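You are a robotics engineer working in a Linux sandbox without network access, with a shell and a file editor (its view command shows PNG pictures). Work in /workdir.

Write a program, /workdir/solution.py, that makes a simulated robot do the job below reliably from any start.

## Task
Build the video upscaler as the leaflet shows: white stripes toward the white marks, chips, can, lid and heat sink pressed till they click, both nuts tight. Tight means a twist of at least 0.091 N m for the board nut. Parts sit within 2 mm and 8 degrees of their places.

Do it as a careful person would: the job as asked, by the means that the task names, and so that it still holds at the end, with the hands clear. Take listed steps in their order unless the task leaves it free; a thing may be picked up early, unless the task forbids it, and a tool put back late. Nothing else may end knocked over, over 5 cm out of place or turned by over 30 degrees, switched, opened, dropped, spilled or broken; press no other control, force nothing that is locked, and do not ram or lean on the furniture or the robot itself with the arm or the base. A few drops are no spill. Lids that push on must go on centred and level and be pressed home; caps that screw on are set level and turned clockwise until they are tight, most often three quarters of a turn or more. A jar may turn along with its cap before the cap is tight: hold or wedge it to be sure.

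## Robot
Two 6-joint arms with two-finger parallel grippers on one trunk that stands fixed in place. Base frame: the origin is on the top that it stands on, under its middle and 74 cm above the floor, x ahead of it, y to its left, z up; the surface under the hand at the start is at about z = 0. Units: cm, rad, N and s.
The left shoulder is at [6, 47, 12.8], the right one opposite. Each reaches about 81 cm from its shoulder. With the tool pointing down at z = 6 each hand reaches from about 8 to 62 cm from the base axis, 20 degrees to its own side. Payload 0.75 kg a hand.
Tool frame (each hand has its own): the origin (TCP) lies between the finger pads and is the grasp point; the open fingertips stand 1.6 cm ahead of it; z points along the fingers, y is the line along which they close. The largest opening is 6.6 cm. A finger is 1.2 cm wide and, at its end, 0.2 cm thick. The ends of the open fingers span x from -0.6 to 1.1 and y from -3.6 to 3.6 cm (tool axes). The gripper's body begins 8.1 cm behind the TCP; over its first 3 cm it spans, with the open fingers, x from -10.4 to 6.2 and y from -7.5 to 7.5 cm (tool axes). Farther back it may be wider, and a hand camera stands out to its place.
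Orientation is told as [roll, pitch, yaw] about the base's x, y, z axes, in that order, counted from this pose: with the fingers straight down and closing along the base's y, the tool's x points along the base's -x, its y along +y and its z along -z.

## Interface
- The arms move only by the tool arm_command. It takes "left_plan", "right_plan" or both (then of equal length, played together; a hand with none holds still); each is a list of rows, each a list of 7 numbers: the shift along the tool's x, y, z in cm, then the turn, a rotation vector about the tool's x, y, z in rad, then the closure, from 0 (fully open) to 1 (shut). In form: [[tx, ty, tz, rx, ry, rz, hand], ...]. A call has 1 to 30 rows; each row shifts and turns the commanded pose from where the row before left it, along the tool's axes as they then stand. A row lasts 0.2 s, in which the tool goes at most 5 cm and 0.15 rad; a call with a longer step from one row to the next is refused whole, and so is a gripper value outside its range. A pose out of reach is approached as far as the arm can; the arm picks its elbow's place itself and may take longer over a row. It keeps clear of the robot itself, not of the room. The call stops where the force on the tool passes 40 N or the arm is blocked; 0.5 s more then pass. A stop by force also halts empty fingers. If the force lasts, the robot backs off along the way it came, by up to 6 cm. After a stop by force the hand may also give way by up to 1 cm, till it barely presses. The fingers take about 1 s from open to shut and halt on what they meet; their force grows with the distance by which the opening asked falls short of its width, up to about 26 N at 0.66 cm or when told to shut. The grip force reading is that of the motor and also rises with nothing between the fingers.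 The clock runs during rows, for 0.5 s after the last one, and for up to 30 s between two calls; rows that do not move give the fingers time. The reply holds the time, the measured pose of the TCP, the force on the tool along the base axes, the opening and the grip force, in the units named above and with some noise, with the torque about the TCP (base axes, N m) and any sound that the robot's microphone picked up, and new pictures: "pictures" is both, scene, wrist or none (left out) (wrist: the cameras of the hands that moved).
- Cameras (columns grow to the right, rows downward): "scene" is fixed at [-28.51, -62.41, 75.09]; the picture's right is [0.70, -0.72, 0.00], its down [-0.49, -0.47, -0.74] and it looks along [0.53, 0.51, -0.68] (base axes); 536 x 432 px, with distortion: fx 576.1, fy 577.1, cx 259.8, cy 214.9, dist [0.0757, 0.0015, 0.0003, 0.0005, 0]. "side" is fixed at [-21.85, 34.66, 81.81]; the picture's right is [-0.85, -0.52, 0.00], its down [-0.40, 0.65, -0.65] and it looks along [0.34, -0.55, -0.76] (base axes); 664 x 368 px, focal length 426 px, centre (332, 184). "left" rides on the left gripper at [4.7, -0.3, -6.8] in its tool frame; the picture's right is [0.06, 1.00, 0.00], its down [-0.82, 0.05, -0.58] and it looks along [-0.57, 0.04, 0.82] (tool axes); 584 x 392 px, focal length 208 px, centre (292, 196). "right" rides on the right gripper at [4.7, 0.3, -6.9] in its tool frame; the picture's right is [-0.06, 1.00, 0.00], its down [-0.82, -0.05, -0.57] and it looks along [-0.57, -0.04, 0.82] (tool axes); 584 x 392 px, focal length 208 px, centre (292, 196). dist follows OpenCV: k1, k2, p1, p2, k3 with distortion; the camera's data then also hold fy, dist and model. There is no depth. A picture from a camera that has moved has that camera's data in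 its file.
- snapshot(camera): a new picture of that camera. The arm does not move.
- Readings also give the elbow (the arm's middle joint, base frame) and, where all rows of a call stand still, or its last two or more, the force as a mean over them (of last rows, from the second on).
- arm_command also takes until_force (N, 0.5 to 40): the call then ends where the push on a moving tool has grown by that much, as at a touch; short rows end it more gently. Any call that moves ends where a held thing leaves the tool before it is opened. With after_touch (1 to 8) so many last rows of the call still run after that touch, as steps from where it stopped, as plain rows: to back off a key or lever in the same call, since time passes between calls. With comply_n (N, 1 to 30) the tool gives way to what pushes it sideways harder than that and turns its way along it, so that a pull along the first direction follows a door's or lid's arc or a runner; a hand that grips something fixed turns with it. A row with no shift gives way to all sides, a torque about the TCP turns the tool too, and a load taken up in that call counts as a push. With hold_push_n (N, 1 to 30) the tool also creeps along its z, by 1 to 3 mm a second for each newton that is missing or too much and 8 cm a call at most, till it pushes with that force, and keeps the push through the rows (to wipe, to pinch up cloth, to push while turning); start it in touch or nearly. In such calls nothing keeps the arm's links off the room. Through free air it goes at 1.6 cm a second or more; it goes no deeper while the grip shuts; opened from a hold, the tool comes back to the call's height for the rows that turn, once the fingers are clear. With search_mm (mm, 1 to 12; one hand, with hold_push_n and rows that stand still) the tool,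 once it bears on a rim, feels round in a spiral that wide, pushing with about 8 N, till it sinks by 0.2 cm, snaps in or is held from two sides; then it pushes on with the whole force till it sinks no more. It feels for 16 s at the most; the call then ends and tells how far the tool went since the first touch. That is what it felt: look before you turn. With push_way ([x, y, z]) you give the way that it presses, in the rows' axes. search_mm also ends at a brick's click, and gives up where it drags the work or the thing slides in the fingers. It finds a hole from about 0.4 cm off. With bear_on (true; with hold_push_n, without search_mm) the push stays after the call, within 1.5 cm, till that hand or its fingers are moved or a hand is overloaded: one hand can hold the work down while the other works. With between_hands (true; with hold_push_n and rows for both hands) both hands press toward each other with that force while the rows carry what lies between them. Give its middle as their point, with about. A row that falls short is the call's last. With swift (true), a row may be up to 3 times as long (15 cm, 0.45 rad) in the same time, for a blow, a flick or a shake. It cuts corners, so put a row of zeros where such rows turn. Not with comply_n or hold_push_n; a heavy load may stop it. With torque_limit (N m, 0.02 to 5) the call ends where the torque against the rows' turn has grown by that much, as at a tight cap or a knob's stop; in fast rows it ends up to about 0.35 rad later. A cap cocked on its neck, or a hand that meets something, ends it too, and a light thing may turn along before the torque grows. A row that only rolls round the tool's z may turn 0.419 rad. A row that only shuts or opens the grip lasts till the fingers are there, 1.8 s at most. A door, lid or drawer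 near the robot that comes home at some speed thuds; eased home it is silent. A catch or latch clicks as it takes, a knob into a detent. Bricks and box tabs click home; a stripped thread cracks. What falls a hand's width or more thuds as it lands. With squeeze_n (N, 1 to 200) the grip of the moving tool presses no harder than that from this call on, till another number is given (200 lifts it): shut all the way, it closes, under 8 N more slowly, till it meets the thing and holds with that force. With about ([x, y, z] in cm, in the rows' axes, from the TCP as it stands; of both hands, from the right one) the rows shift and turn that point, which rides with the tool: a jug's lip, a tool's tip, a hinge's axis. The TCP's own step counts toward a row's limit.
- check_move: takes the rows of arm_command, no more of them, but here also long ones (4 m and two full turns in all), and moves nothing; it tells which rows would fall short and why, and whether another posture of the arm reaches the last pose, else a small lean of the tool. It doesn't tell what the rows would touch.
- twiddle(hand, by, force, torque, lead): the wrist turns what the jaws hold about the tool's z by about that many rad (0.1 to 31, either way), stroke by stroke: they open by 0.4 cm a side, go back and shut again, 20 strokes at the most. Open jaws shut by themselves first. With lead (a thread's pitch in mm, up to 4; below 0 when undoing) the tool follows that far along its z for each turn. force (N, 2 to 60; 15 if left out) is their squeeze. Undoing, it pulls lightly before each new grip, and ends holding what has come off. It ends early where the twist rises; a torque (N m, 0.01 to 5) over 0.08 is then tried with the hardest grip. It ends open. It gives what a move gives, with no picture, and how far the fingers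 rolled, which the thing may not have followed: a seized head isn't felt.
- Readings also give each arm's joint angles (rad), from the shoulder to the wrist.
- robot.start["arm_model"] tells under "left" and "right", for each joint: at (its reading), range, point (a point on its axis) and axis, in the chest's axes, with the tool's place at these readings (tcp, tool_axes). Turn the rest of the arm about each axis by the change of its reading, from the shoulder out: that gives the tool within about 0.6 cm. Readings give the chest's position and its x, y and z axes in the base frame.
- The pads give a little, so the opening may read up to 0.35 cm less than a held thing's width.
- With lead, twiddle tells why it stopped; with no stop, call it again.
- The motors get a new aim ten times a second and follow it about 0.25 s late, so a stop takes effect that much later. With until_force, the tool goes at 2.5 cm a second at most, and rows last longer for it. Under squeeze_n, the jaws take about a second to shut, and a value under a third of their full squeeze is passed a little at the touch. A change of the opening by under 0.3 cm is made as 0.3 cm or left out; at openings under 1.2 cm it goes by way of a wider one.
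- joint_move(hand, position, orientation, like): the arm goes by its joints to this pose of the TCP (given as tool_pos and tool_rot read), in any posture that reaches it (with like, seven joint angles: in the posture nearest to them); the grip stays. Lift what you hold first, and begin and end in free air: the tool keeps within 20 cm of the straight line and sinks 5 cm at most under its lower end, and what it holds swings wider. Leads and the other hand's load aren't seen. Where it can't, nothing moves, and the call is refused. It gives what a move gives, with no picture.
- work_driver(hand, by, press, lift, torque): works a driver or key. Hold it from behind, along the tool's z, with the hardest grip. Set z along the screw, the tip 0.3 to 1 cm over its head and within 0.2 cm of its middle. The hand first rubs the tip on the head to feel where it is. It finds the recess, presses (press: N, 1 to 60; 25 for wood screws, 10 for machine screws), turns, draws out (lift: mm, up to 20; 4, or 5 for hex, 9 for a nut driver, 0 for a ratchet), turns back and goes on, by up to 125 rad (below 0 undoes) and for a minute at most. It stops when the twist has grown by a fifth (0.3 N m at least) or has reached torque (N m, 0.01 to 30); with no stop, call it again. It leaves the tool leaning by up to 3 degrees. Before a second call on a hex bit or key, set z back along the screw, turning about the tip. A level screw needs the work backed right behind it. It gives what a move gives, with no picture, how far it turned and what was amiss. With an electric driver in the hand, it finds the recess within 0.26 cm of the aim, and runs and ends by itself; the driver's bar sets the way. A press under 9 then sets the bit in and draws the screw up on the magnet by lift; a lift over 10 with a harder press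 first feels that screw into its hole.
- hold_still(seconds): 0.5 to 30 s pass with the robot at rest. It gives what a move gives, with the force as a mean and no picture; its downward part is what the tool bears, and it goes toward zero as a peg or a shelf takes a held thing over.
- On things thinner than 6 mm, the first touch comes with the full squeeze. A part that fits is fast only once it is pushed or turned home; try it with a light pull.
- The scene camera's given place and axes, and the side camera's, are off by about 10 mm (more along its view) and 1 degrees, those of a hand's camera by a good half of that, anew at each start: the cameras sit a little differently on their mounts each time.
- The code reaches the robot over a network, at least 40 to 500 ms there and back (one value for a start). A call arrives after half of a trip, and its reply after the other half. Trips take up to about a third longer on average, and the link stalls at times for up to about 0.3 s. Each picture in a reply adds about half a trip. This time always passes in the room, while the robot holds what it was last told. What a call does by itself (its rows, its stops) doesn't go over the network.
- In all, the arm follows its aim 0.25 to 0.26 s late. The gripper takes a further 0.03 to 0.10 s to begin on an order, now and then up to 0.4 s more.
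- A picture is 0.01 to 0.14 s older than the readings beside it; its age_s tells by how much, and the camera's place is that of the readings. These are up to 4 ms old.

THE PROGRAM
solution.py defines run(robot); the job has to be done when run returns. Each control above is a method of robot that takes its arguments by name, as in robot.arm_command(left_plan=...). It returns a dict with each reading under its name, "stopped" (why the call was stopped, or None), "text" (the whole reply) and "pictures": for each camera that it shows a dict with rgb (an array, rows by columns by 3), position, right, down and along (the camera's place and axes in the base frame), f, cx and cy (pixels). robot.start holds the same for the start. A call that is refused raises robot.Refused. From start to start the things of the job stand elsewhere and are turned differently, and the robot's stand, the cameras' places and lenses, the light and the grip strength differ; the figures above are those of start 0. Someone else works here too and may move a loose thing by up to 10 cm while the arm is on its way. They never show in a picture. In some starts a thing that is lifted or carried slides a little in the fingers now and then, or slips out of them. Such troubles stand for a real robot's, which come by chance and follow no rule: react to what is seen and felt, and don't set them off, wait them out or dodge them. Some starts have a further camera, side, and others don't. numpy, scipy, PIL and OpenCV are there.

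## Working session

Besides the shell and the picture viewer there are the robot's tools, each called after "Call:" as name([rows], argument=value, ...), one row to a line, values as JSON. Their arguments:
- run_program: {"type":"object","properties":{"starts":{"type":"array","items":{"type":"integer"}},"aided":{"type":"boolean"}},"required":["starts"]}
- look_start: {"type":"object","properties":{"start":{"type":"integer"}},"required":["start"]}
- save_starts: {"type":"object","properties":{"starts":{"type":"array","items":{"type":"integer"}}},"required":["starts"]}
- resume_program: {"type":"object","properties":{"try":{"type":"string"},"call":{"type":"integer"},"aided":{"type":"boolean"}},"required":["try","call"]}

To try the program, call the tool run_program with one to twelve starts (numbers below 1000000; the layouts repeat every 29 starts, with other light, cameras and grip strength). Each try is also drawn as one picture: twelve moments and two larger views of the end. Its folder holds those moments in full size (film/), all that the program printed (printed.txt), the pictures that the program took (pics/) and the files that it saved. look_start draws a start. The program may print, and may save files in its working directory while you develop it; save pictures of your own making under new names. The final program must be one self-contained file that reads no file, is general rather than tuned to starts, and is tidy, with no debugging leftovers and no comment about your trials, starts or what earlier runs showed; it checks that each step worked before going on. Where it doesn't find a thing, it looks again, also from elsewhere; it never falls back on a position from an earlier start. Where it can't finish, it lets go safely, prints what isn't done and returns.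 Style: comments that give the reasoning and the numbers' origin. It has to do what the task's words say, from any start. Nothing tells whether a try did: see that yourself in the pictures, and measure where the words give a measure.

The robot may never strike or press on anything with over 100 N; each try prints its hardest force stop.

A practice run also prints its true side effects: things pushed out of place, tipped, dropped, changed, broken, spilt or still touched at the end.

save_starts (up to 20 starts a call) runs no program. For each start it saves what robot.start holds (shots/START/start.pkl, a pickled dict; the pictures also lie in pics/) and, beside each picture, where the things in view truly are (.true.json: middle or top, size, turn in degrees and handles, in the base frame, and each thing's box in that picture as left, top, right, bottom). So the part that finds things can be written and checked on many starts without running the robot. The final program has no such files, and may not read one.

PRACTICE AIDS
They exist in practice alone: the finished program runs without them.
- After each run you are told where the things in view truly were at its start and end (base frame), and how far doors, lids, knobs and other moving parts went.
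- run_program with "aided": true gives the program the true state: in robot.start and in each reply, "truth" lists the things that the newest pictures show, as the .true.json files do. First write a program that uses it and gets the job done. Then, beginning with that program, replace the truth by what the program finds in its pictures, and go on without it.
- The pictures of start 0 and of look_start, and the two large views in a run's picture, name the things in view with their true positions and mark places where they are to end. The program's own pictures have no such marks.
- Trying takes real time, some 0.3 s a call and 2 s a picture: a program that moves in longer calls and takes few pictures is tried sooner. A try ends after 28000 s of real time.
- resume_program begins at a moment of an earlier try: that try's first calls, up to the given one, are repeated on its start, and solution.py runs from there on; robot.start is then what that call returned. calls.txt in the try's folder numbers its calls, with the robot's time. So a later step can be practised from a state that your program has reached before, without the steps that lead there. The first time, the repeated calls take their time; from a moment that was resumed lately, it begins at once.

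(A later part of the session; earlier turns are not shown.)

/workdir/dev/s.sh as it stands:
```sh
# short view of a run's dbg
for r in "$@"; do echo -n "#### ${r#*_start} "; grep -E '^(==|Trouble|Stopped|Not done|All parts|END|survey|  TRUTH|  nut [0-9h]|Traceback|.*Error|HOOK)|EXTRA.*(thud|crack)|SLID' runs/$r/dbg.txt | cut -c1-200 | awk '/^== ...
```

Call:
run_program(starts=[288,285,317], aided=true)

```text
start 288: the program ran to its end; ended at 1379 s after 1074 calls; force stops 0; side effects: none; picture: runs/056_start288/film.png
truly, at the start (base frame, cm): upscaler board middle [13.7, 7.4, 1.7], turned -85.0 degrees; output board middle [6.1, -27.8, 1.1], turned -84.0 degrees; long scaler chip middle [13.9, -15.8, 1.2], turned -84.0 degrees; frame store chip middle [9.2, -15.2, 1.2], turned -84.0 degrees; frame store chip middle [4.7, -15.7, 1.2], turned -84.0 degrees; clock can middle [0.3, -16.0, 1.3], turned -84.0 degrees; shield lid middle [1.7, -21.8, 0.8], turned -84.0 degrees; heat sink middle [7.3, -21.3, 1.5], turned -84.0 degrees; board nut middle [14.8, -22.7, 1.0], turned -84.0 degrees; board nut middle [15.4, -27.9, 1.0], turned -84.0 degrees; leaflet middle [36.5, 4.4, 13.3], turned -96.0 degrees; chip tray middle [7.9, -21.4, 0.7], turned -84.0 degrees
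truly, at the end (base frame, cm): upscaler board middle [13.6, 7.4, 1.7], turned -83.0 degrees; output board middle [14.4, 0.7, 2.9], turned -83.0 degrees; long scaler chip middle [17.0, 12.8, 1.9], turned -83.0 degrees; frame store chip middle [12.9, 13.5, 1.9], turned -83.0 degrees; frame store chip middle [8.9, 13.0, 1.9], turned -83.0 degrees; clock can middle [9.4, 7.3, 2.0], turned -83.0 degrees; shield lid middle [13.4, 7.6, 1.8], turned -83.0 degrees; heat sink middle [18.0, 6.5, 2.9], turned -82.0 degrees; board nut middle [18.8, 1.2, 3.0], turned -88.0 degrees; board nut middle [10.1, 0.1, 3.0], turned -92.0 degrees; chip tray middle [7.9, -21.4, 0.7], turned -84.0 degrees; leaflet middle [36.5, 4.4, 13.3], turned -96.0 degrees

start 285: the program ran to its end; ended at 1911 s after 1249 calls; force stops 0; side effects: none; picture: runs/056_start285/film.png
truly, at the start (base frame, cm): upscaler board middle [18.5, 1.4, 1.7], turned -126.0 degrees; output board middle [9.0, -30.9, 1.1], turned -88.0 degrees; long scaler chip middle [17.6, -19.4, 1.2], turned -88.0 degrees; frame store chip middle [13.0, -18.5, 1.2], turned -88.0 degrees; frame store chip middle [8.4, -18.7, 1.2], turned -88.0 degrees; clock can middle [4.0, -18.6, 1.3], turned -88.0 degrees; shield lid middle [5.0, -24.6, 0.8], turned -88.0 degrees; heat sink middle [10.6, -24.4, 1.5], turned -88.0 degrees; board nut middle [18.1, -26.4, 1.0], turned -88.0 degrees; board nut middle [18.2, -31.6, 1.0], turned -88.0 degrees; chip tray middle [11.2, -24.6, 0.7], turned -88.0 degrees; leaflet middle [42.5, -5.5, 13.3], turned -93.0 degrees
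truly, at the end (base frame, cm): upscaler board middle [19.0, 1.3, 1.7], turned -123.0 degrees; output board middle [15.3, -4.4, 2.9], turned -123.0 degrees; long scaler chip middle [25.0, 3.3, 1.9], turned -123.0 degrees; frame store chip middle [22.3, 6.5, 1.9], turned -123.0 degrees; frame store chip middle [18.9, 8.6, 1.9], turned -123.0 degrees; clock can middle [15.6, 3.9, 2.0], turned -123.0 degrees; shield lid middle [18.9, 1.5, 1.8], turned -123.0 degrees; heat sink middle [21.8, -2.2, 2.9], turned -123.0 degrees; board nut middle [19.0, -6.8, 3.0], turned -128.0 degrees; board nut middle [11.6, -2.1, 3.0], turned -143.0 degrees; chip tray middle [11.3, -24.9, 0.7], turned -89.0 degrees; leaflet middle [42.5, -5.5, 13.3], turned -93.0 degrees

start 317: the program ran to its end; ended at 1479 s after 1182 calls; force stops 0; side effects: none; picture: runs/056_start317/film.png
truly, at the start (base frame, cm): upscaler board middle [13.7, 7.4, 1.7], turned -85.0 degrees; output board middle [6.1, -27.8, 1.1], turned -84.0 degrees; long scaler chip middle [13.9, -15.8, 1.2], turned -84.0 degrees; frame store chip middle [9.2, -15.2, 1.2], turned -84.0 degrees; frame store chip middle [4.7, -15.7, 1.2], turned -84.0 degrees; clock can middle [0.3, -16.0, 1.3], turned -84.0 degrees; shield lid middle [1.7, -21.8, 0.8], turned -84.0 degrees; heat sink middle [7.3, -21.3, 1.5], turned -84.0 degrees; board nut middle [14.8, -22.7, 1.0], turned -84.0 degrees; board nut middle [15.4, -27.9, 1.0], turned -84.0 degrees; chip tray middle [7.9, -21.4, 0.7], turned -84.0 degrees
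truly, at the end (base frame, cm): upscaler board middle [13.9, 7.5, 1.7], turned -85.0 degrees; output board middle [14.4, 0.8, 2.9], turned -85.0 degrees; long scaler chip middle [17.4, 12.9, 1.9], turned -85.0 degrees; frame store chip middle [13.3, 13.7, 1.9], turned -85.0 degrees; frame store chip middle [9.3, 13.3, 1.9], turned -85.0 degrees; clock can middle [9.6, 7.5, 2.0], turned -85.0 degrees; shield lid middle [13.6, 7.7, 1.8], turned -85.0 degrees; heat sink middle [18.2, 6.5, 2.9], turned -85.0 degrees; board nut middle [18.8, 1.1, 3.0], turned -92.0 degrees; board nut middle [10.1, 0.3, 3.0], turned -88.0 degrees; chip tray middle [7.9, -21.4, 0.7], turned -84.0 degrees; leaflet middle [36.5, 4.4, 13.3], turned -96.0 degrees
```

```bash
cd /workdir; sh dev/s.sh $(ls runs | grep ^056) | cut -c1-260; grep -E "OFF|cand clock" runs/056*/dbg.txt | cut -c1-200; grep -A8 "cand clock" runs/056_start288/dbg.txt | grep -v down | cut -c1-160
```

```text
#### 285 (7 0.16 0.68) lo fr fr cl sh he ou bo [n16 h-0.02 t0.127] bo <slid 0.17> <slid -0.103> Trouble: the board nut does not enter its seat
  TRUTH 1455.7 [('upscal', [20.1, -1.7, 1.7], -121.0, 0), ('board ', [20.4, -9.7, 3.0], -127.0, 0), ('board ', [12.9, -5.0, 4.3], -121.0, 1)]
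[n16 h-0.07 t0.13] OK END 1911.0
#### 288 (7 0.23 0.72) lo fr fr cl sh he ou bo [n16 h0.07 t0.137] bo [n16 h-0.04 t0.129] OK END 1379.3
#### 317 (7 0.25 0.68) lo Trouble: the long scaler chip does not enter its seat
  TRUTH 229.0 [('upscal', [16.8, 1.5, 1.7], -81.0, 0), ('long s', [20.0, 7.1, 3.1], -82.0, 1)]
fr fr cl sh he ou bo [n16 h0.02 t0.126] bo [n16 h-0.04 t0.128] OK END 1479.2
runs/056_start285/dbg.txt: cand clock can 1.11 [  3.9 -18.6] -90 | 1.02 [  3.9 -18.7] -90 | 0.84 [ 20.5 -14.3] -81 | 0.81 [ 20.6 -14.1] -81 | 0.74 [ 12.9 -18.2] -90
runs/056_start285/dbg.txt:  OFF 0.08639594376385687
runs/056_start285/dbg.txt:  OFF 0.06895133619304236
runs/056_start285/dbg.txt:  OFF 0.07493394314869174
runs/056_start285/dbg.txt:  OFF 0.051432675814342084
runs/056_start285/dbg.txt:  OFF 0.07435520366656441
runs/056_start285/dbg.txt:  OFF 0.10279182560344893
runs/056_start285/dbg.txt:  OFF 0.11037329342467646
runs/056_start285/dbg.txt:  OFF 0.05034984983880152
runs/056_start288/dbg.txt: cand clock can 0.73 [ 15.3 -30.9] -175 | 0.64 [ 13.3 -16.9] -81 | 0.61 [ 13.3 -17.1] -81 | 0.60 [ 13.  -14.4] -81 | 0.60 [  8.6 -15.5] -81
runs/056_start288/dbg.txt: cand clock can 0.75 [ 15.2 -30.9] -175 | 0.75 [ -0.4 -15.8] -81 | 0.71 [ 14.6 -31. ] -175 | 0.71 [ 24.  -15.3] -107 | 0.71 [ 12.1 -31.3] -175
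runs/056_start288/dbg.txt:  OFF 0.10686347012750344
runs/056_start317/dbg.txt: cand clock can 1.09 [ -0.5 -15.8] -81 | 0.86 [12.  -9.7] -175 | 0.82 [ 16.3 -31.6] -167 | 0.82 [ 17.7 -31.4] -167 | 0.77 [ 15.  -31.7] -175
 cand clock can 0.73 [ 15.3 -30.9] -175 | 0.64 [ 13.3 -16.9] -81 | 0.61 [ 13.3 -17.1] -81 | 0.60 [ 13.  -14.4] -81 | 0.60 [  8.6 -15.5] -81
 recog 0.60 1 0.93 [ 16.926 -29.998   1.7  ] -165.0
 recog 0.67 -1 0.76 [ 13.286 -16.744   1.7  ] 95.2
 cand clock can 0.75 [ 15.2 -30.9] -175 | 0.75 [ -0.4 -15.8] -81 | 0.71 [ 14.6 -31. ] -175 | 0.71 [ 24.  -15.3] -107 | 0.71 [ 12.1 -31.3] -175
 recog 0.60 1 0.95 [ 16.872 -29.906   1.7  ] -170.5
  SHORT [ -0.912 -12.601   6.9  ] [-1.081  1.03  -0.035  0.002 -0.005  0.052]
  reset [0.019 0.01  0.02  0.    0.    0.   ] None
  SHORT [ -0.912 -12.601   6.9  ] [-1.099  1.01  -0.066  0.002 -0.006  0.051]
 recog 0.66 -108 0.69 [ -0.476 -15.733   1.7  ] -84.6
  SHORT [ -0.476 -15.733   5.3  ] [-0.884  0.767 -0.088 -0.001 -0.005  0.042]
  reset [ 0.041  0.02  -0.001  0.    -0.002 -0.   ] None
 recog 0.66 -97 0.73 [ -0.489 -15.778   1.7  ] -84.1
```

```bash
cd /workdir; cat mk.sh; ls src dev | head -80; grep -n "0\.05\|0\.12" src/*.py | head -40
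```

```text
# dev build: keeps the #DBG lines;  "sh mk.sh final" strips them
if [ "$1" = final ]; then cat src/[a-e]_*.py | grep -v '#DBG' > solution.py; else cat src/[a-e]_*.py "$@" > solution.py; fi
dev:
M31.pkl
M31b.pkl
M31c.pkl
MT0.pkl
b1.py
ba.py
ba2.py
ba3.py
base.py
c1.py
c2.py
c288.py
c3.py
c4.py
c5.py
c6.py
c7.py
c8.py
c9.py
cam.py
can.pkl
can1.py
can2.py
can3.py
d2.py
depth.py
df1.py
df2.py
df3.py
df4.py
drop0.py
drop1.py
e1.py
e10.py
e11.py
e12.py
e13.py
e2.py
e3.py
e4.py
e5.py
e6.py
e7.py
e8.py
e9.py
early.py
ed.py
endz.py
ext.py
f1.py
final_040.py
final_042.py
final_048.py
final_050.py
g1.py
geo.py
h1.py
h2.py
h3.py
ins.py
kin.py
l1.py
land.py
lib.py
mont.py
mv.py
n1.py
n2.py
n3.py
o.png
ortho80.npy
p28.py
p29.py
p30.py
p31.py
p32.py
p33.py
p9.py
pad1.py
src/b_see.py:121:DOT_PITCH, DOT_SIGMA = 0.125, 0.035  # cm; a dot of 0.14 cm is taken as a Gaussian
src/b_see.py:125:    """A ratio, so that shadows do not count: over 0.12 on the print, under it on all else."""
src/b_see.py:198:    top = (sample(blue, pixels) > 0.12) * inside(blue, pixels).astype(np.float32)
src/c_arm.py:151:            if height < end + 0.05 or lag > 0.9 or (lag > 0.4 and borne > 4) or borne > 12:
src/c_arm.py:226:    spread = np.array([0.003] + [0.05] * 5 + [1.0] * 3 + [0.05] * 3)
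src/c_arm.py:239:                  edge((-0.19, y, TIP), (0.87, y, TIP), (0, -s, 1), 0.05, 0.15),
src/c_arm.py:240:                  edge((0.87, y + s * 0.05, TIP), (1.38, y + s * 1.24, -1.0), (1, 0, 0), trim=0.3)]
src/d_parts.py:74:                    [prism(box(-0.38, -0.05, -0.11, 0.11)), prism(box(0.07, 0.74, -0.12, 0.12))]],
src/d_parts.py:123:        bare = bare | seen & (g - np.maximum(r, b) > 0.05 * (g + 20))
src/d_parts.py:146:    count, labels = cv2.connectedComponents(np.uint8(change > 0.05))
src/e_job.py:32:ON_BENCH = [0.5, 0.5, 0.05, 0.003, 0.003, 0.05]  # the board is known to lie level
src/e_job.py:33:IN_HAND = [0.3, 0.05, 0, 0, 0, 0.003]  # between the fingers, it is free only along them
src/e_job.py:87:    turns = np.arange(-0.25, 0.26, 0.05) if kind.symmetry else np.zeros(1)
src/e_job.py:90:    likeness, part = search_part(kind, view, guess[:3, 3], half, yaw_of(guess) + turns, 0.05)[0]
src/e_job.py:184:            _, pads, pixels = fit_board(view.rgb, view.camera, board, [1, 1, 1, 0.05, 0.05, 0.05])
src/e_job.py:383:        for higher in (0, 0.06, 0.12):
src/e_job.py:549:            centred = kind is not NUT or apart(arm.tool @ grip, self.board @ step.seat) < 0.12
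src/e_job.py:613:            arm.roll(0.12, 0.12)
```

```bash
cd /workdir; sh mk.sh final; awk 'length>100' solution.py | head; grep -c DBG solution.py; python -c "import ast;ast.parse(open('solution.py').read())"; wc -l solution.py; cp solution.py dev/final_057.py; rm -rf dev/src_057; cp -r src dev/src_057; diff dev/final_050.py solution.py; grep -n -B12 -A25 "does not enter" runs/056_start317/dbg.txt | head -120
```

```text
0
1595 solution.py
678a679
>     leeway: float = 0.35  # how far past `depth` the fingertips may go and still clear the seat
692c693
<                 least=0.7, mark=80, grounds=(65,))
---
>                 least=0.7, mark=80, grounds=(65,), leeway=0.16)
756c757
< def find_changes(before, after, grid):
---
> def find_changes(before, after, grid, longest):
759c760
<     Returns each as (weight, pose), with the pose's x along the patch.
---
>     Returns those up to `longest` cm as (weight, pose), with the pose's x along the patch.
778c779
<         if len(points) > 30:  # a third of a nut
---
>         if len(points) > 30 and np.ptp(points, axis=0).max() < longest:  # 30 are a third of a nut
829c830
<     for _ in range(8):
---
>     for _ in range(24):  # seen aslant and in shade, a part may rank behind a score of rim pieces
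909,910c910
< # the fingers. A part that has entered rests on its detent, 0.14 cm above home; a nut stands on
< # its stud until it is turned.
---
> # the fingers. A nut stands on its stud until it is turned.
919a920
> DETENT = 0.14  # cm above home, where a part that has entered rests until it is pressed
1190,1191c1191,1193
<                 if (likeness > kind.least - 0.2 and in_the_open(part)
<                         and not self.on_board(part[:3, 3])):
---
>                 # The gripper's long side trails 7 cm behind the fingers and must clear the trunk.
>                 free = in_the_open(part) and apart(part, level(0, -7, 0)) > 7.5
>                 if likeness > kind.least - 0.2 and free and not self.on_board(part[:3, 3]):
1248,1249c1250,1251
<     def pick(self, kind, part):
<         """Takes a part and lifts it. Returns its pose in the tool's frame."""
---
>     def straddle(self, kind, grasp):
>         """Lowers the open fingers round a part. Returns how much wider than it they stand."""
1251d1252
<         grasp = over(part, -kind.depth)
1258c1259
<                 break
---
>                 return spare
1259a1261,1274
>         raise Trouble("the fingers do not get round the %s" % kind.name)
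> 
>     def pick(self, kind, part):
>         """Takes a part and lifts it. Returns its pose in the tool's frame."""
>         arm = self.arm
>         grasp = over(part, -kind.depth)
>         # The hand sinks in jerks. Where it has gone too far, it lets go and aims higher.
>         for higher in (0, 0.06, 0.12):
>             spare = self.straddle(kind, shifted(grasp, (0, 0, higher)))
>             arm.grip(0)
>             self.check_grip(kind)
>             if grasp[2, 3] - arm.tool[2, 3] < kind.leeway:
>                 break
>             arm.let_go(kind.width + spare, kind.depth + 1.5)
1261,1263c1276
<             raise Trouble("the fingers do not get round the %s" % kind.name)
<         arm.grip(0)
<         self.check_grip(kind)
---
>             raise Trouble("the fingers take the %s too low" % kind.name)
1279c1292
<     def find_stray(self, before):
---
>     def find_stray(self, kind, before):
1282a1296,1298
>         # A patch much longer than the part and its shadow is the rim of something that has shifted.
>         longest = 5 + (11 if kind is OUTPUT else kind.length)
>         changes = find_changes(before, self.scans, grid, longest)
1285c1301
<                  for weight, spot in find_changes(before, self.scans, grid) if in_the_open(spot)]
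---
>                  for weight, spot in changes if in_the_open(spot)]
1316a1333
>             arm.let_go(opening, 3)  # they may be pinching a rim
1341c1358
<         self.taken, looks = self.find_stray(before), on_any_ground(kind)
---
>         self.taken, looks = self.find_stray(kind, before), on_any_ground(kind)
1354a1372,1381
>     def see_at_seat(self, step, height):
>         """The pose of a part that lies at its seat, that high above home; None if none is seen."""
>         kind = step.kind
>         self.arm.closure = 1 - (kind.width + SPARE) / OPENING
>         view = self.approach(over(step.seat, height + 2.0))
>         guess = self.board @ step.seat @ level(0, 0, height)
>         likeness, part = recognise(on_any_ground(kind), view, guess, 1.0)
>         # On its dark socket a chip stands out less than in the tray.
>         return part if likeness > kind.least - 0.15 and guess[:3, 0] @ part[:3, 0] > 0 else None
> 
1362,1370c1389,1390
<         if perch:
<             self.arm.closure = 1 - (kind.width + SPARE) / OPENING
<             view = self.approach(over(step.seat, perch + 2.0))
<             guess = self.board @ step.seat @ level(0, 0, perch)
<             likeness, part = recognise(on_any_ground(kind), view, guess, 1.0)
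<             # On its dark socket a chip stands out less than in the tray.
<             if likeness > kind.least - 0.15 and guess[:3, 0] @ part[:3, 0] > 0:
<                 return part
<         return self.retrieve(kind)
---
>         part = self.see_at_seat(step, perch) if perch else None
>         return self.retrieve(kind) if part is None else part
1405c1425,1427
<             if height < step.entered:
---
>             # A nut that has caught its stud by the edge stands no higher, but falls when let go.
>             centred = kind is not NUT or apart(arm.tool @ grip, self.board @ step.seat) < 0.12
>             if height < step.entered and centred:
1412c1434
<         """Rests the shut fingertips on a part in its seat. Returns how far above home it is."""
---
>         """Rests the shut fingertips on the part below them. Returns how far above home it is."""
1414d1435
<         self.approach(over(step.seat, 2.0))
1431c1452,1458
<         self.feel(step)
---
>         part = self.see_at_seat(step, DETENT)
>         height = self.feel(step)
>         # Tilted, with one end on the rim, a part feels no higher than on its detent. But it is
>         # seen beside its place, while one that has entered is seen within 0.07 cm of it.
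>         if not clicked and part is not None and apart(part, self.board @ step.seat) > 0.15:
>             self.seated, self.perch = False, max(height, DETENT)
>             raise Trouble("the %s lies askew on its seat" % step.kind.name)
1483a1511
>         self.approach(over(step.seat, 2.0))
27-  board 19 [ 0.019  0.006  0.01   0.007  0.001 -0.001]
28-  in hand [-0.] 0.6 1.48 
29-  down 21  (-11 10 198|1) (-8 4 200|-0) (1 10 196|1) (-2 -1 166|0) (-1 0 165|1) (0 2 165|0) (2 9 157|2) (3 -1 129|1) (3 2 126|2) (5 0 108|0) (4 2 106|1) (5 5 104|0) (8 0 79|0) (-6 -4 78|1) (-6 -4 77|1) (-5 -7 66|0) (-6 -4 64|2) (-5 -3 44|1) (-5 -1 41|2) (-5 1 42|7) (-3 5 41|8) (-2 10 40|9) [-5. 11.  1.]
30-  board 18 [-0.029  0.022  0.037  0.006  0.001 -0.001]
31-  in hand [0.] 0.6 1.48 
32-  down 18  (7 4 184|0) (9 11 183|0) (-4 4 162|1) (-6 0 157|-0) (-4 1 142|0) (-4 -1 131|0) (-3 3 131|2) (0 6 122|1) (-2 4 108|-0) (-4 -4 88|0) (3 0 86|1) (3 3 85|1) (4 5 83|1) (3 2 69|1) (3 -4 49|1) (4 -2 46|0) (5 0 41|5) (6 0 40|6) (6 1 40|9) [-12.   4.   5.]
33-  board 20 [-0.009  0.006  0.019  0.006  0.001  0.001]
34-  in hand [-0.] 0.61 1.48 
35-  down 22  (-4 14 221|-0) (3 17 206|1) (4 5 184|1) (5 0 182|-0) (2 1 181|1) (3 2 175|1) (1 -2 167|-0) (-1 3 166|1) (-2 8 154|1) (-2 2 135|2) (-2 -4 117|1) (-3 2 114|2) (-2 -3 87|1) (-3 -1 86|2) (-2 2 84|1) (0 6 84|3) (-1 -1 65|2) (-1 1 63|2) (1 6 55|2) (0 5 41|7) (1 5 41|10) (1 5 40|11) (1 5 40|13) [-13.   3.   4.]
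36-  board 19 [ 0.024 -0.032  0.037  0.006  0.001 -0.001]
37-  in hand [-0.] 0.62 1.48 
38-  down 21  (-1 0 230|-1) (10 13 228|1) (9 17 225|1) (-1 -3 207|-0) (-2 1 205|1) (-2 2 203|2) (-2 7 199|1) (-2 2 175|1) (-2 4 172|2) (-1 -8 141|2) (-1 -9 139|1) (-1 -5 136|1) (-1 0 119|0) (-1 3 110|2) (-1 6 98|2) (1 11 87|1) (-1 1 54|2) (-1 0 52|2) (2 3 45|2) (2 2 40|8) (2 3 39|11) (2 3 39|12) [-4.  2.  3.]
39:Trouble: the long scaler chip does not enter its seat
40-  TRUTH 229.0 [('upscal', [16.8, 1.5, 1.7], -81.0, 0), ('long s', [20.0, 7.1, 3.1], -82.0, 1)]
41-  down 13  (-12 -5 166|1) (-8 -10 150|2) (4 -16 128|2) (6 2 129|1) (9 13 114|2) (5 10 107|2) (4 9 97|2) (-2 0 80|2) (-3 -1 66|2) (-4 4 58|1) (0 6 39|2) (-2 1 32|2) (-2 -1 16|2) (-1 0 3|2) [-4.  4.  5.]
42-  reset [ 0.012  0.059 -0.002  0.002 -0.002  0.002] None
43- cand long scaler chip 1.13 [ 13.1 -15.6] -81 | 1.13 [ 13.  -15.5] -81 | 1.07 [ 13.  -15.7] -81 | 0.83 [  3.3 -29.3] -175 | 0.81 [  4.  -16.5] -81
44- recog 0.92 199 0.85 [ 13.086 -15.47    1.55 ] -83.8
45- recog 0.92 170 0.86 [ 13.125 -15.502   1.55 ] -84.0
46- recog 0.92 170 0.85 [ 13.129 -15.457   1.481] -84.1
47- roomy [1.6, 0.9] [np.int64(0), np.int64(0), np.int64(0)]
48-  down 11  (1 1 137|2) (3 -1 127|2) (3 0 108|2) (-2 2 98|2) (-5 3 81|3) (-3 -2 74|2) (-2 0 60|3) (-2 1 44|3) (-3 -1 38|2) (-3 3 17|2) (1 0 7|2) (0 -1 -5|3) [-1.  5.  3.]
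49- pick z 1.48 closing [0.001 0.092 0.005] held [-0.022  0.042  0.072 -0.006 -0.     0.006] 0.87 1.48
50-  board 20 [0.018 0.045 0.025 0.008 0.    0.001]
51-  in hand [0.023] 0.59 1.48 
52-  down 9  (6 -17 140|1) (-1 10 132|1) (1 -1 80|2) (-2 -1 73|1) (-2 4 69|2) (-2 -7 37|2) (-2 -3 33|2) (0 -3 31|1) (0 -3 31|5) (0 -2 31|7) [-0. -1.  1.]
53-  board 21 [ 0.004 -0.037  0.023  0.007 -0.    -0.   ]
54- recog 0.76 166 0.69 [19.063  7.35   2.388] -80.8
55-  down 9  (11 -3 127|2) (8 -6 100|2) (2 4 85|2) (-4 -3 60|1) (-4 -3 55|1) (-2 1 46|2) (-2 3 43|1) (-2 3 25|7) (-3 6 25|8) (-3 6 25|12) [-4.  2. -1.]
56-  feel 0.25
57-  beside 0.04
58-   EXTRA 331.3 snap None
59-  press  (-1 4 24|11) (-1 4 23|14) (-1 4 22|15) (-3 2 15|17) 0.15 [-1.24 -6.12 17.17] 1
60-== frame store chip 339.6
61- cand frame store chip 1.17 [  8.5 -15. ] -81 | 1.14 [  4.  -15.5] -81 | 1.13 [  8.5 -15.1] -81 | 1.02 [  6.3 -20.6] -81 | 1.01 [  8.5 -15.3] -81
62- recog 0.95 181 0.89 [  8.477 -15.031   1.55 ] -84.0
63- recog 0.95 149 0.92 [  8.489 -15.046   1.55 ] -83.8
64- recog 0.95 149 0.92 [  8.491 -15.032   1.527] -83.8
```

```bash
cd /workdir; sed -n 1,30p runs/056_start317/dbg.txt | cut -c1-260; ls runs/056_start317/pics | wc -l; sed -n 1395,1440p solution.py; grep -n "def in_hand\|def see_in_hand\|def see_held" -A32 solution.py | head -80
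```

```text
  reset [-0.01 -0.   -0.   -0.    0.    0.  ] None
find_board 42 [14.757  8.119  2.157  0.058 -0.031 -1.45 ]
fingers [-0.024 -0.031  0.118 -0.001 -0.     0.02 ]
survey 7 0.25 0.68 [-0.    -0.012 -0.001  0.03   0.04   0.037] [ 0.806 -0.485  1.378  0.001  0.017 -0.003] [12.648  7.753  1.4    0.     0.    -1.477]
== long scaler chip 30.3
cramped 9.801447390624086 1.2449746689419285 1.0 [ 3.5 -6.   0. ]
  board 41 [-0.001  0.053  0.013  0.006  0.    -0.002]
  down 10  (2 -11 137|2) (3 -5 122|1) (4 2 109|2) (-20 1 98|2) (-5 -3 85|2) (-1 -2 69|2) (6 -2 61|2) (4 1 42|2) (5 0 35|2) (5 -1 23|2) (5 -2 0|1) [-1. -3. -2.]
slide gap 2.55
  SHORT [16.779 -5.053  3.206] [ 0.758 -0.27   0.029 -0.006 -0.    -0.025]
  slide lag [ 0.758 -0.27   0.029] [-0.9  9.1 -2.3]
  slide lag [ 0.146 -0.04   0.009] [-0.5  4.7 -4.2]
find_board 46 [15.863  1.804  1.448  0.006 -0.005 -1.413]
 cand long scaler chip 1.13 [ 13.  -15.5] -81 | 1.13 [ 13.1 -15.6] -81 | 1.10 [ 13.1 -15.7] -81 | 0.82 [  8.5 -16. ] -81 | 0.81 [  4.  -16.5] -81
 recog 0.92 213 0.85 [ 13.121 -15.473   1.55 ] -83.8
 recog 0.92 174 0.86 [ 13.134 -15.523   1.55 ] -83.6
 recog 0.92 173 0.85 [ 13.141 -15.46    1.452] -83.6
 roomy [1.6, 0.9] [np.int64(0), np.int64(0), np.int64(0)]
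  down 11  (-1 2 136|2) (1 -6 108|2) (2 -9 100|2) (-1 7 94|1) (1 1 82|1) (4 3 74|1) (2 1 58|2) (4 0 42|2) (5 -3 33|2) (1 3 18|2) (-1 2 7|3) (1 2 -3|2) [-2. -8.  1.]
 pick z 1.45 closing [-0.008  0.029  0.004] held [-0.019  0.041  0.128  0.005 -0.003  0.005] 0.85 1.48
  board 20 [ 0.009  0.017  0.034  0.008  0.    -0.001]
  in hand [0.042] 0.6 1.48 
  down 8  (16 -15 150|1) (0 -19 114|0) (-1 1 102|1) (7 -1 54|1) (4 3 53|2) (0 4 53|1) (-3 4 37|3) (-3 4 37|6) (-2 7 37|8) [-5.  6.  3.]
  board 18 [-0.004 -0.029  0.03   0.006  0.     0.001]
  in hand [-0.001] 0.6 1.48 
  down 21  (6 2 185|-1) (9 2 186|-1) (8 2 187|0) (-4 6 185|1) (-4 6 184|0) (-3 10 175|2) (-3 9 169|2) (-3 9 164|2) (-3 0 132|0) (-4 -1 124|2) (0 1 112|0) (0 3 110|1) (-1 -5 92|1) (0 -3 88|1) (0 -1 84|1) (1 -2 68|1) (3 2 66|2) (1 2 48|2) (1 2 44|1) (2 6 41|2) (
  board 19 [ 0.019  0.006  0.01   0.007  0.001 -0.001]
  in hand [-0.] 0.6 1.48 
  down 21  (-11 10 198|1) (-8 4 200|-0) (1 10 196|1) (-2 -1 166|0) (-1 0 165|1) (0 2 165|0) (2 9 157|2) (3 -1 129|1) (3 2 126|2) (5 0 108|0) (4 2 106|1) (5 5 104|0) (8 0 79|0) (-6 -4 78|1) (-6 -4 77|1) (-5 -7 66|0) (-6 -4 64|2) (-5 -3 44|1) (-5 -1 41|2) (-5 1 
  board 18 [-0.029  0.022  0.037  0.006  0.001 -0.001]
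276
        arm.play(arm.rest(1))
        if self.held and arm.gap > 0.5:
            self.seated = False
            self.lay_down()
            self.taken = None
        else:
            self.held = None
            arm.let_go(arm.gap + SPARE * (arm.closure == 1 and arm.gap > 0.5), 3)
        arm.reset_aim()
        self.go(hand_at(*SIGHTS[1], 13, AHEAD))

    # ---- fitting

    def insert(self, step, grip):
        """Carries a part to its seat and lowers it till it has entered.

        If it lands on the rim, it is measured and lowered again, then a little to each side.
        """
        arm, kind = self.arm, step.kind
        # A lid that is let go after a push can latch before it is down, so it gets none here.
        end = step.entered - 0.06 if kind is LID else -0.1
        for dx, dy in ((0, 0), (0, 0), (0, 0.06), (0, -0.06), (0.08, 0), (-0.08, 0)):
            hover = step.seat @ level(0, 0, step.rim + 1.5) @ inverse(grip)
            view = self.approach(hover, CLEAR + kind.tall - kind.depth)
            self.check_grip(kind)
            grip = inverse(arm.tool) @ fit_part(kind, view, arm.tool @ grip, SLIDING)[0]
            goal = self.board @ step.seat @ level(dx, dy, 0) @ inverse(grip)
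            self.seated = True  # should it slip out from here on
            height = arm.descend(goal, end, step.rim + 0.15)
            self.check_grip(kind)
            # A nut that has caught its stud by the edge stands no higher, but falls when let go.
            centred = kind is not NUT or apart(arm.tool @ grip, self.board @ step.seat) < 0.12
            if height < step.entered and centred:
                self.held = None
                return
            arm.rise(0.8)
        raise Trouble("the %s does not enter its seat" % kind.name)

    def feel(self, step):
        """Rests the shut fingertips on the part below them. Returns how far above home it is."""
        arm = self.arm
        arm.grip(0)
        home = over(self.board @ step.seat, 0)
        arm.travel(shifted(home, (0, 0, 1.5)), pace=0.5)
        height = arm.descend(home, -0.35, step.entered + 0.3) - np.mean(self.homes or [0])
        # An empty seat lies lower: the highest, a nut's bare stud, by 0.26 cm.
```

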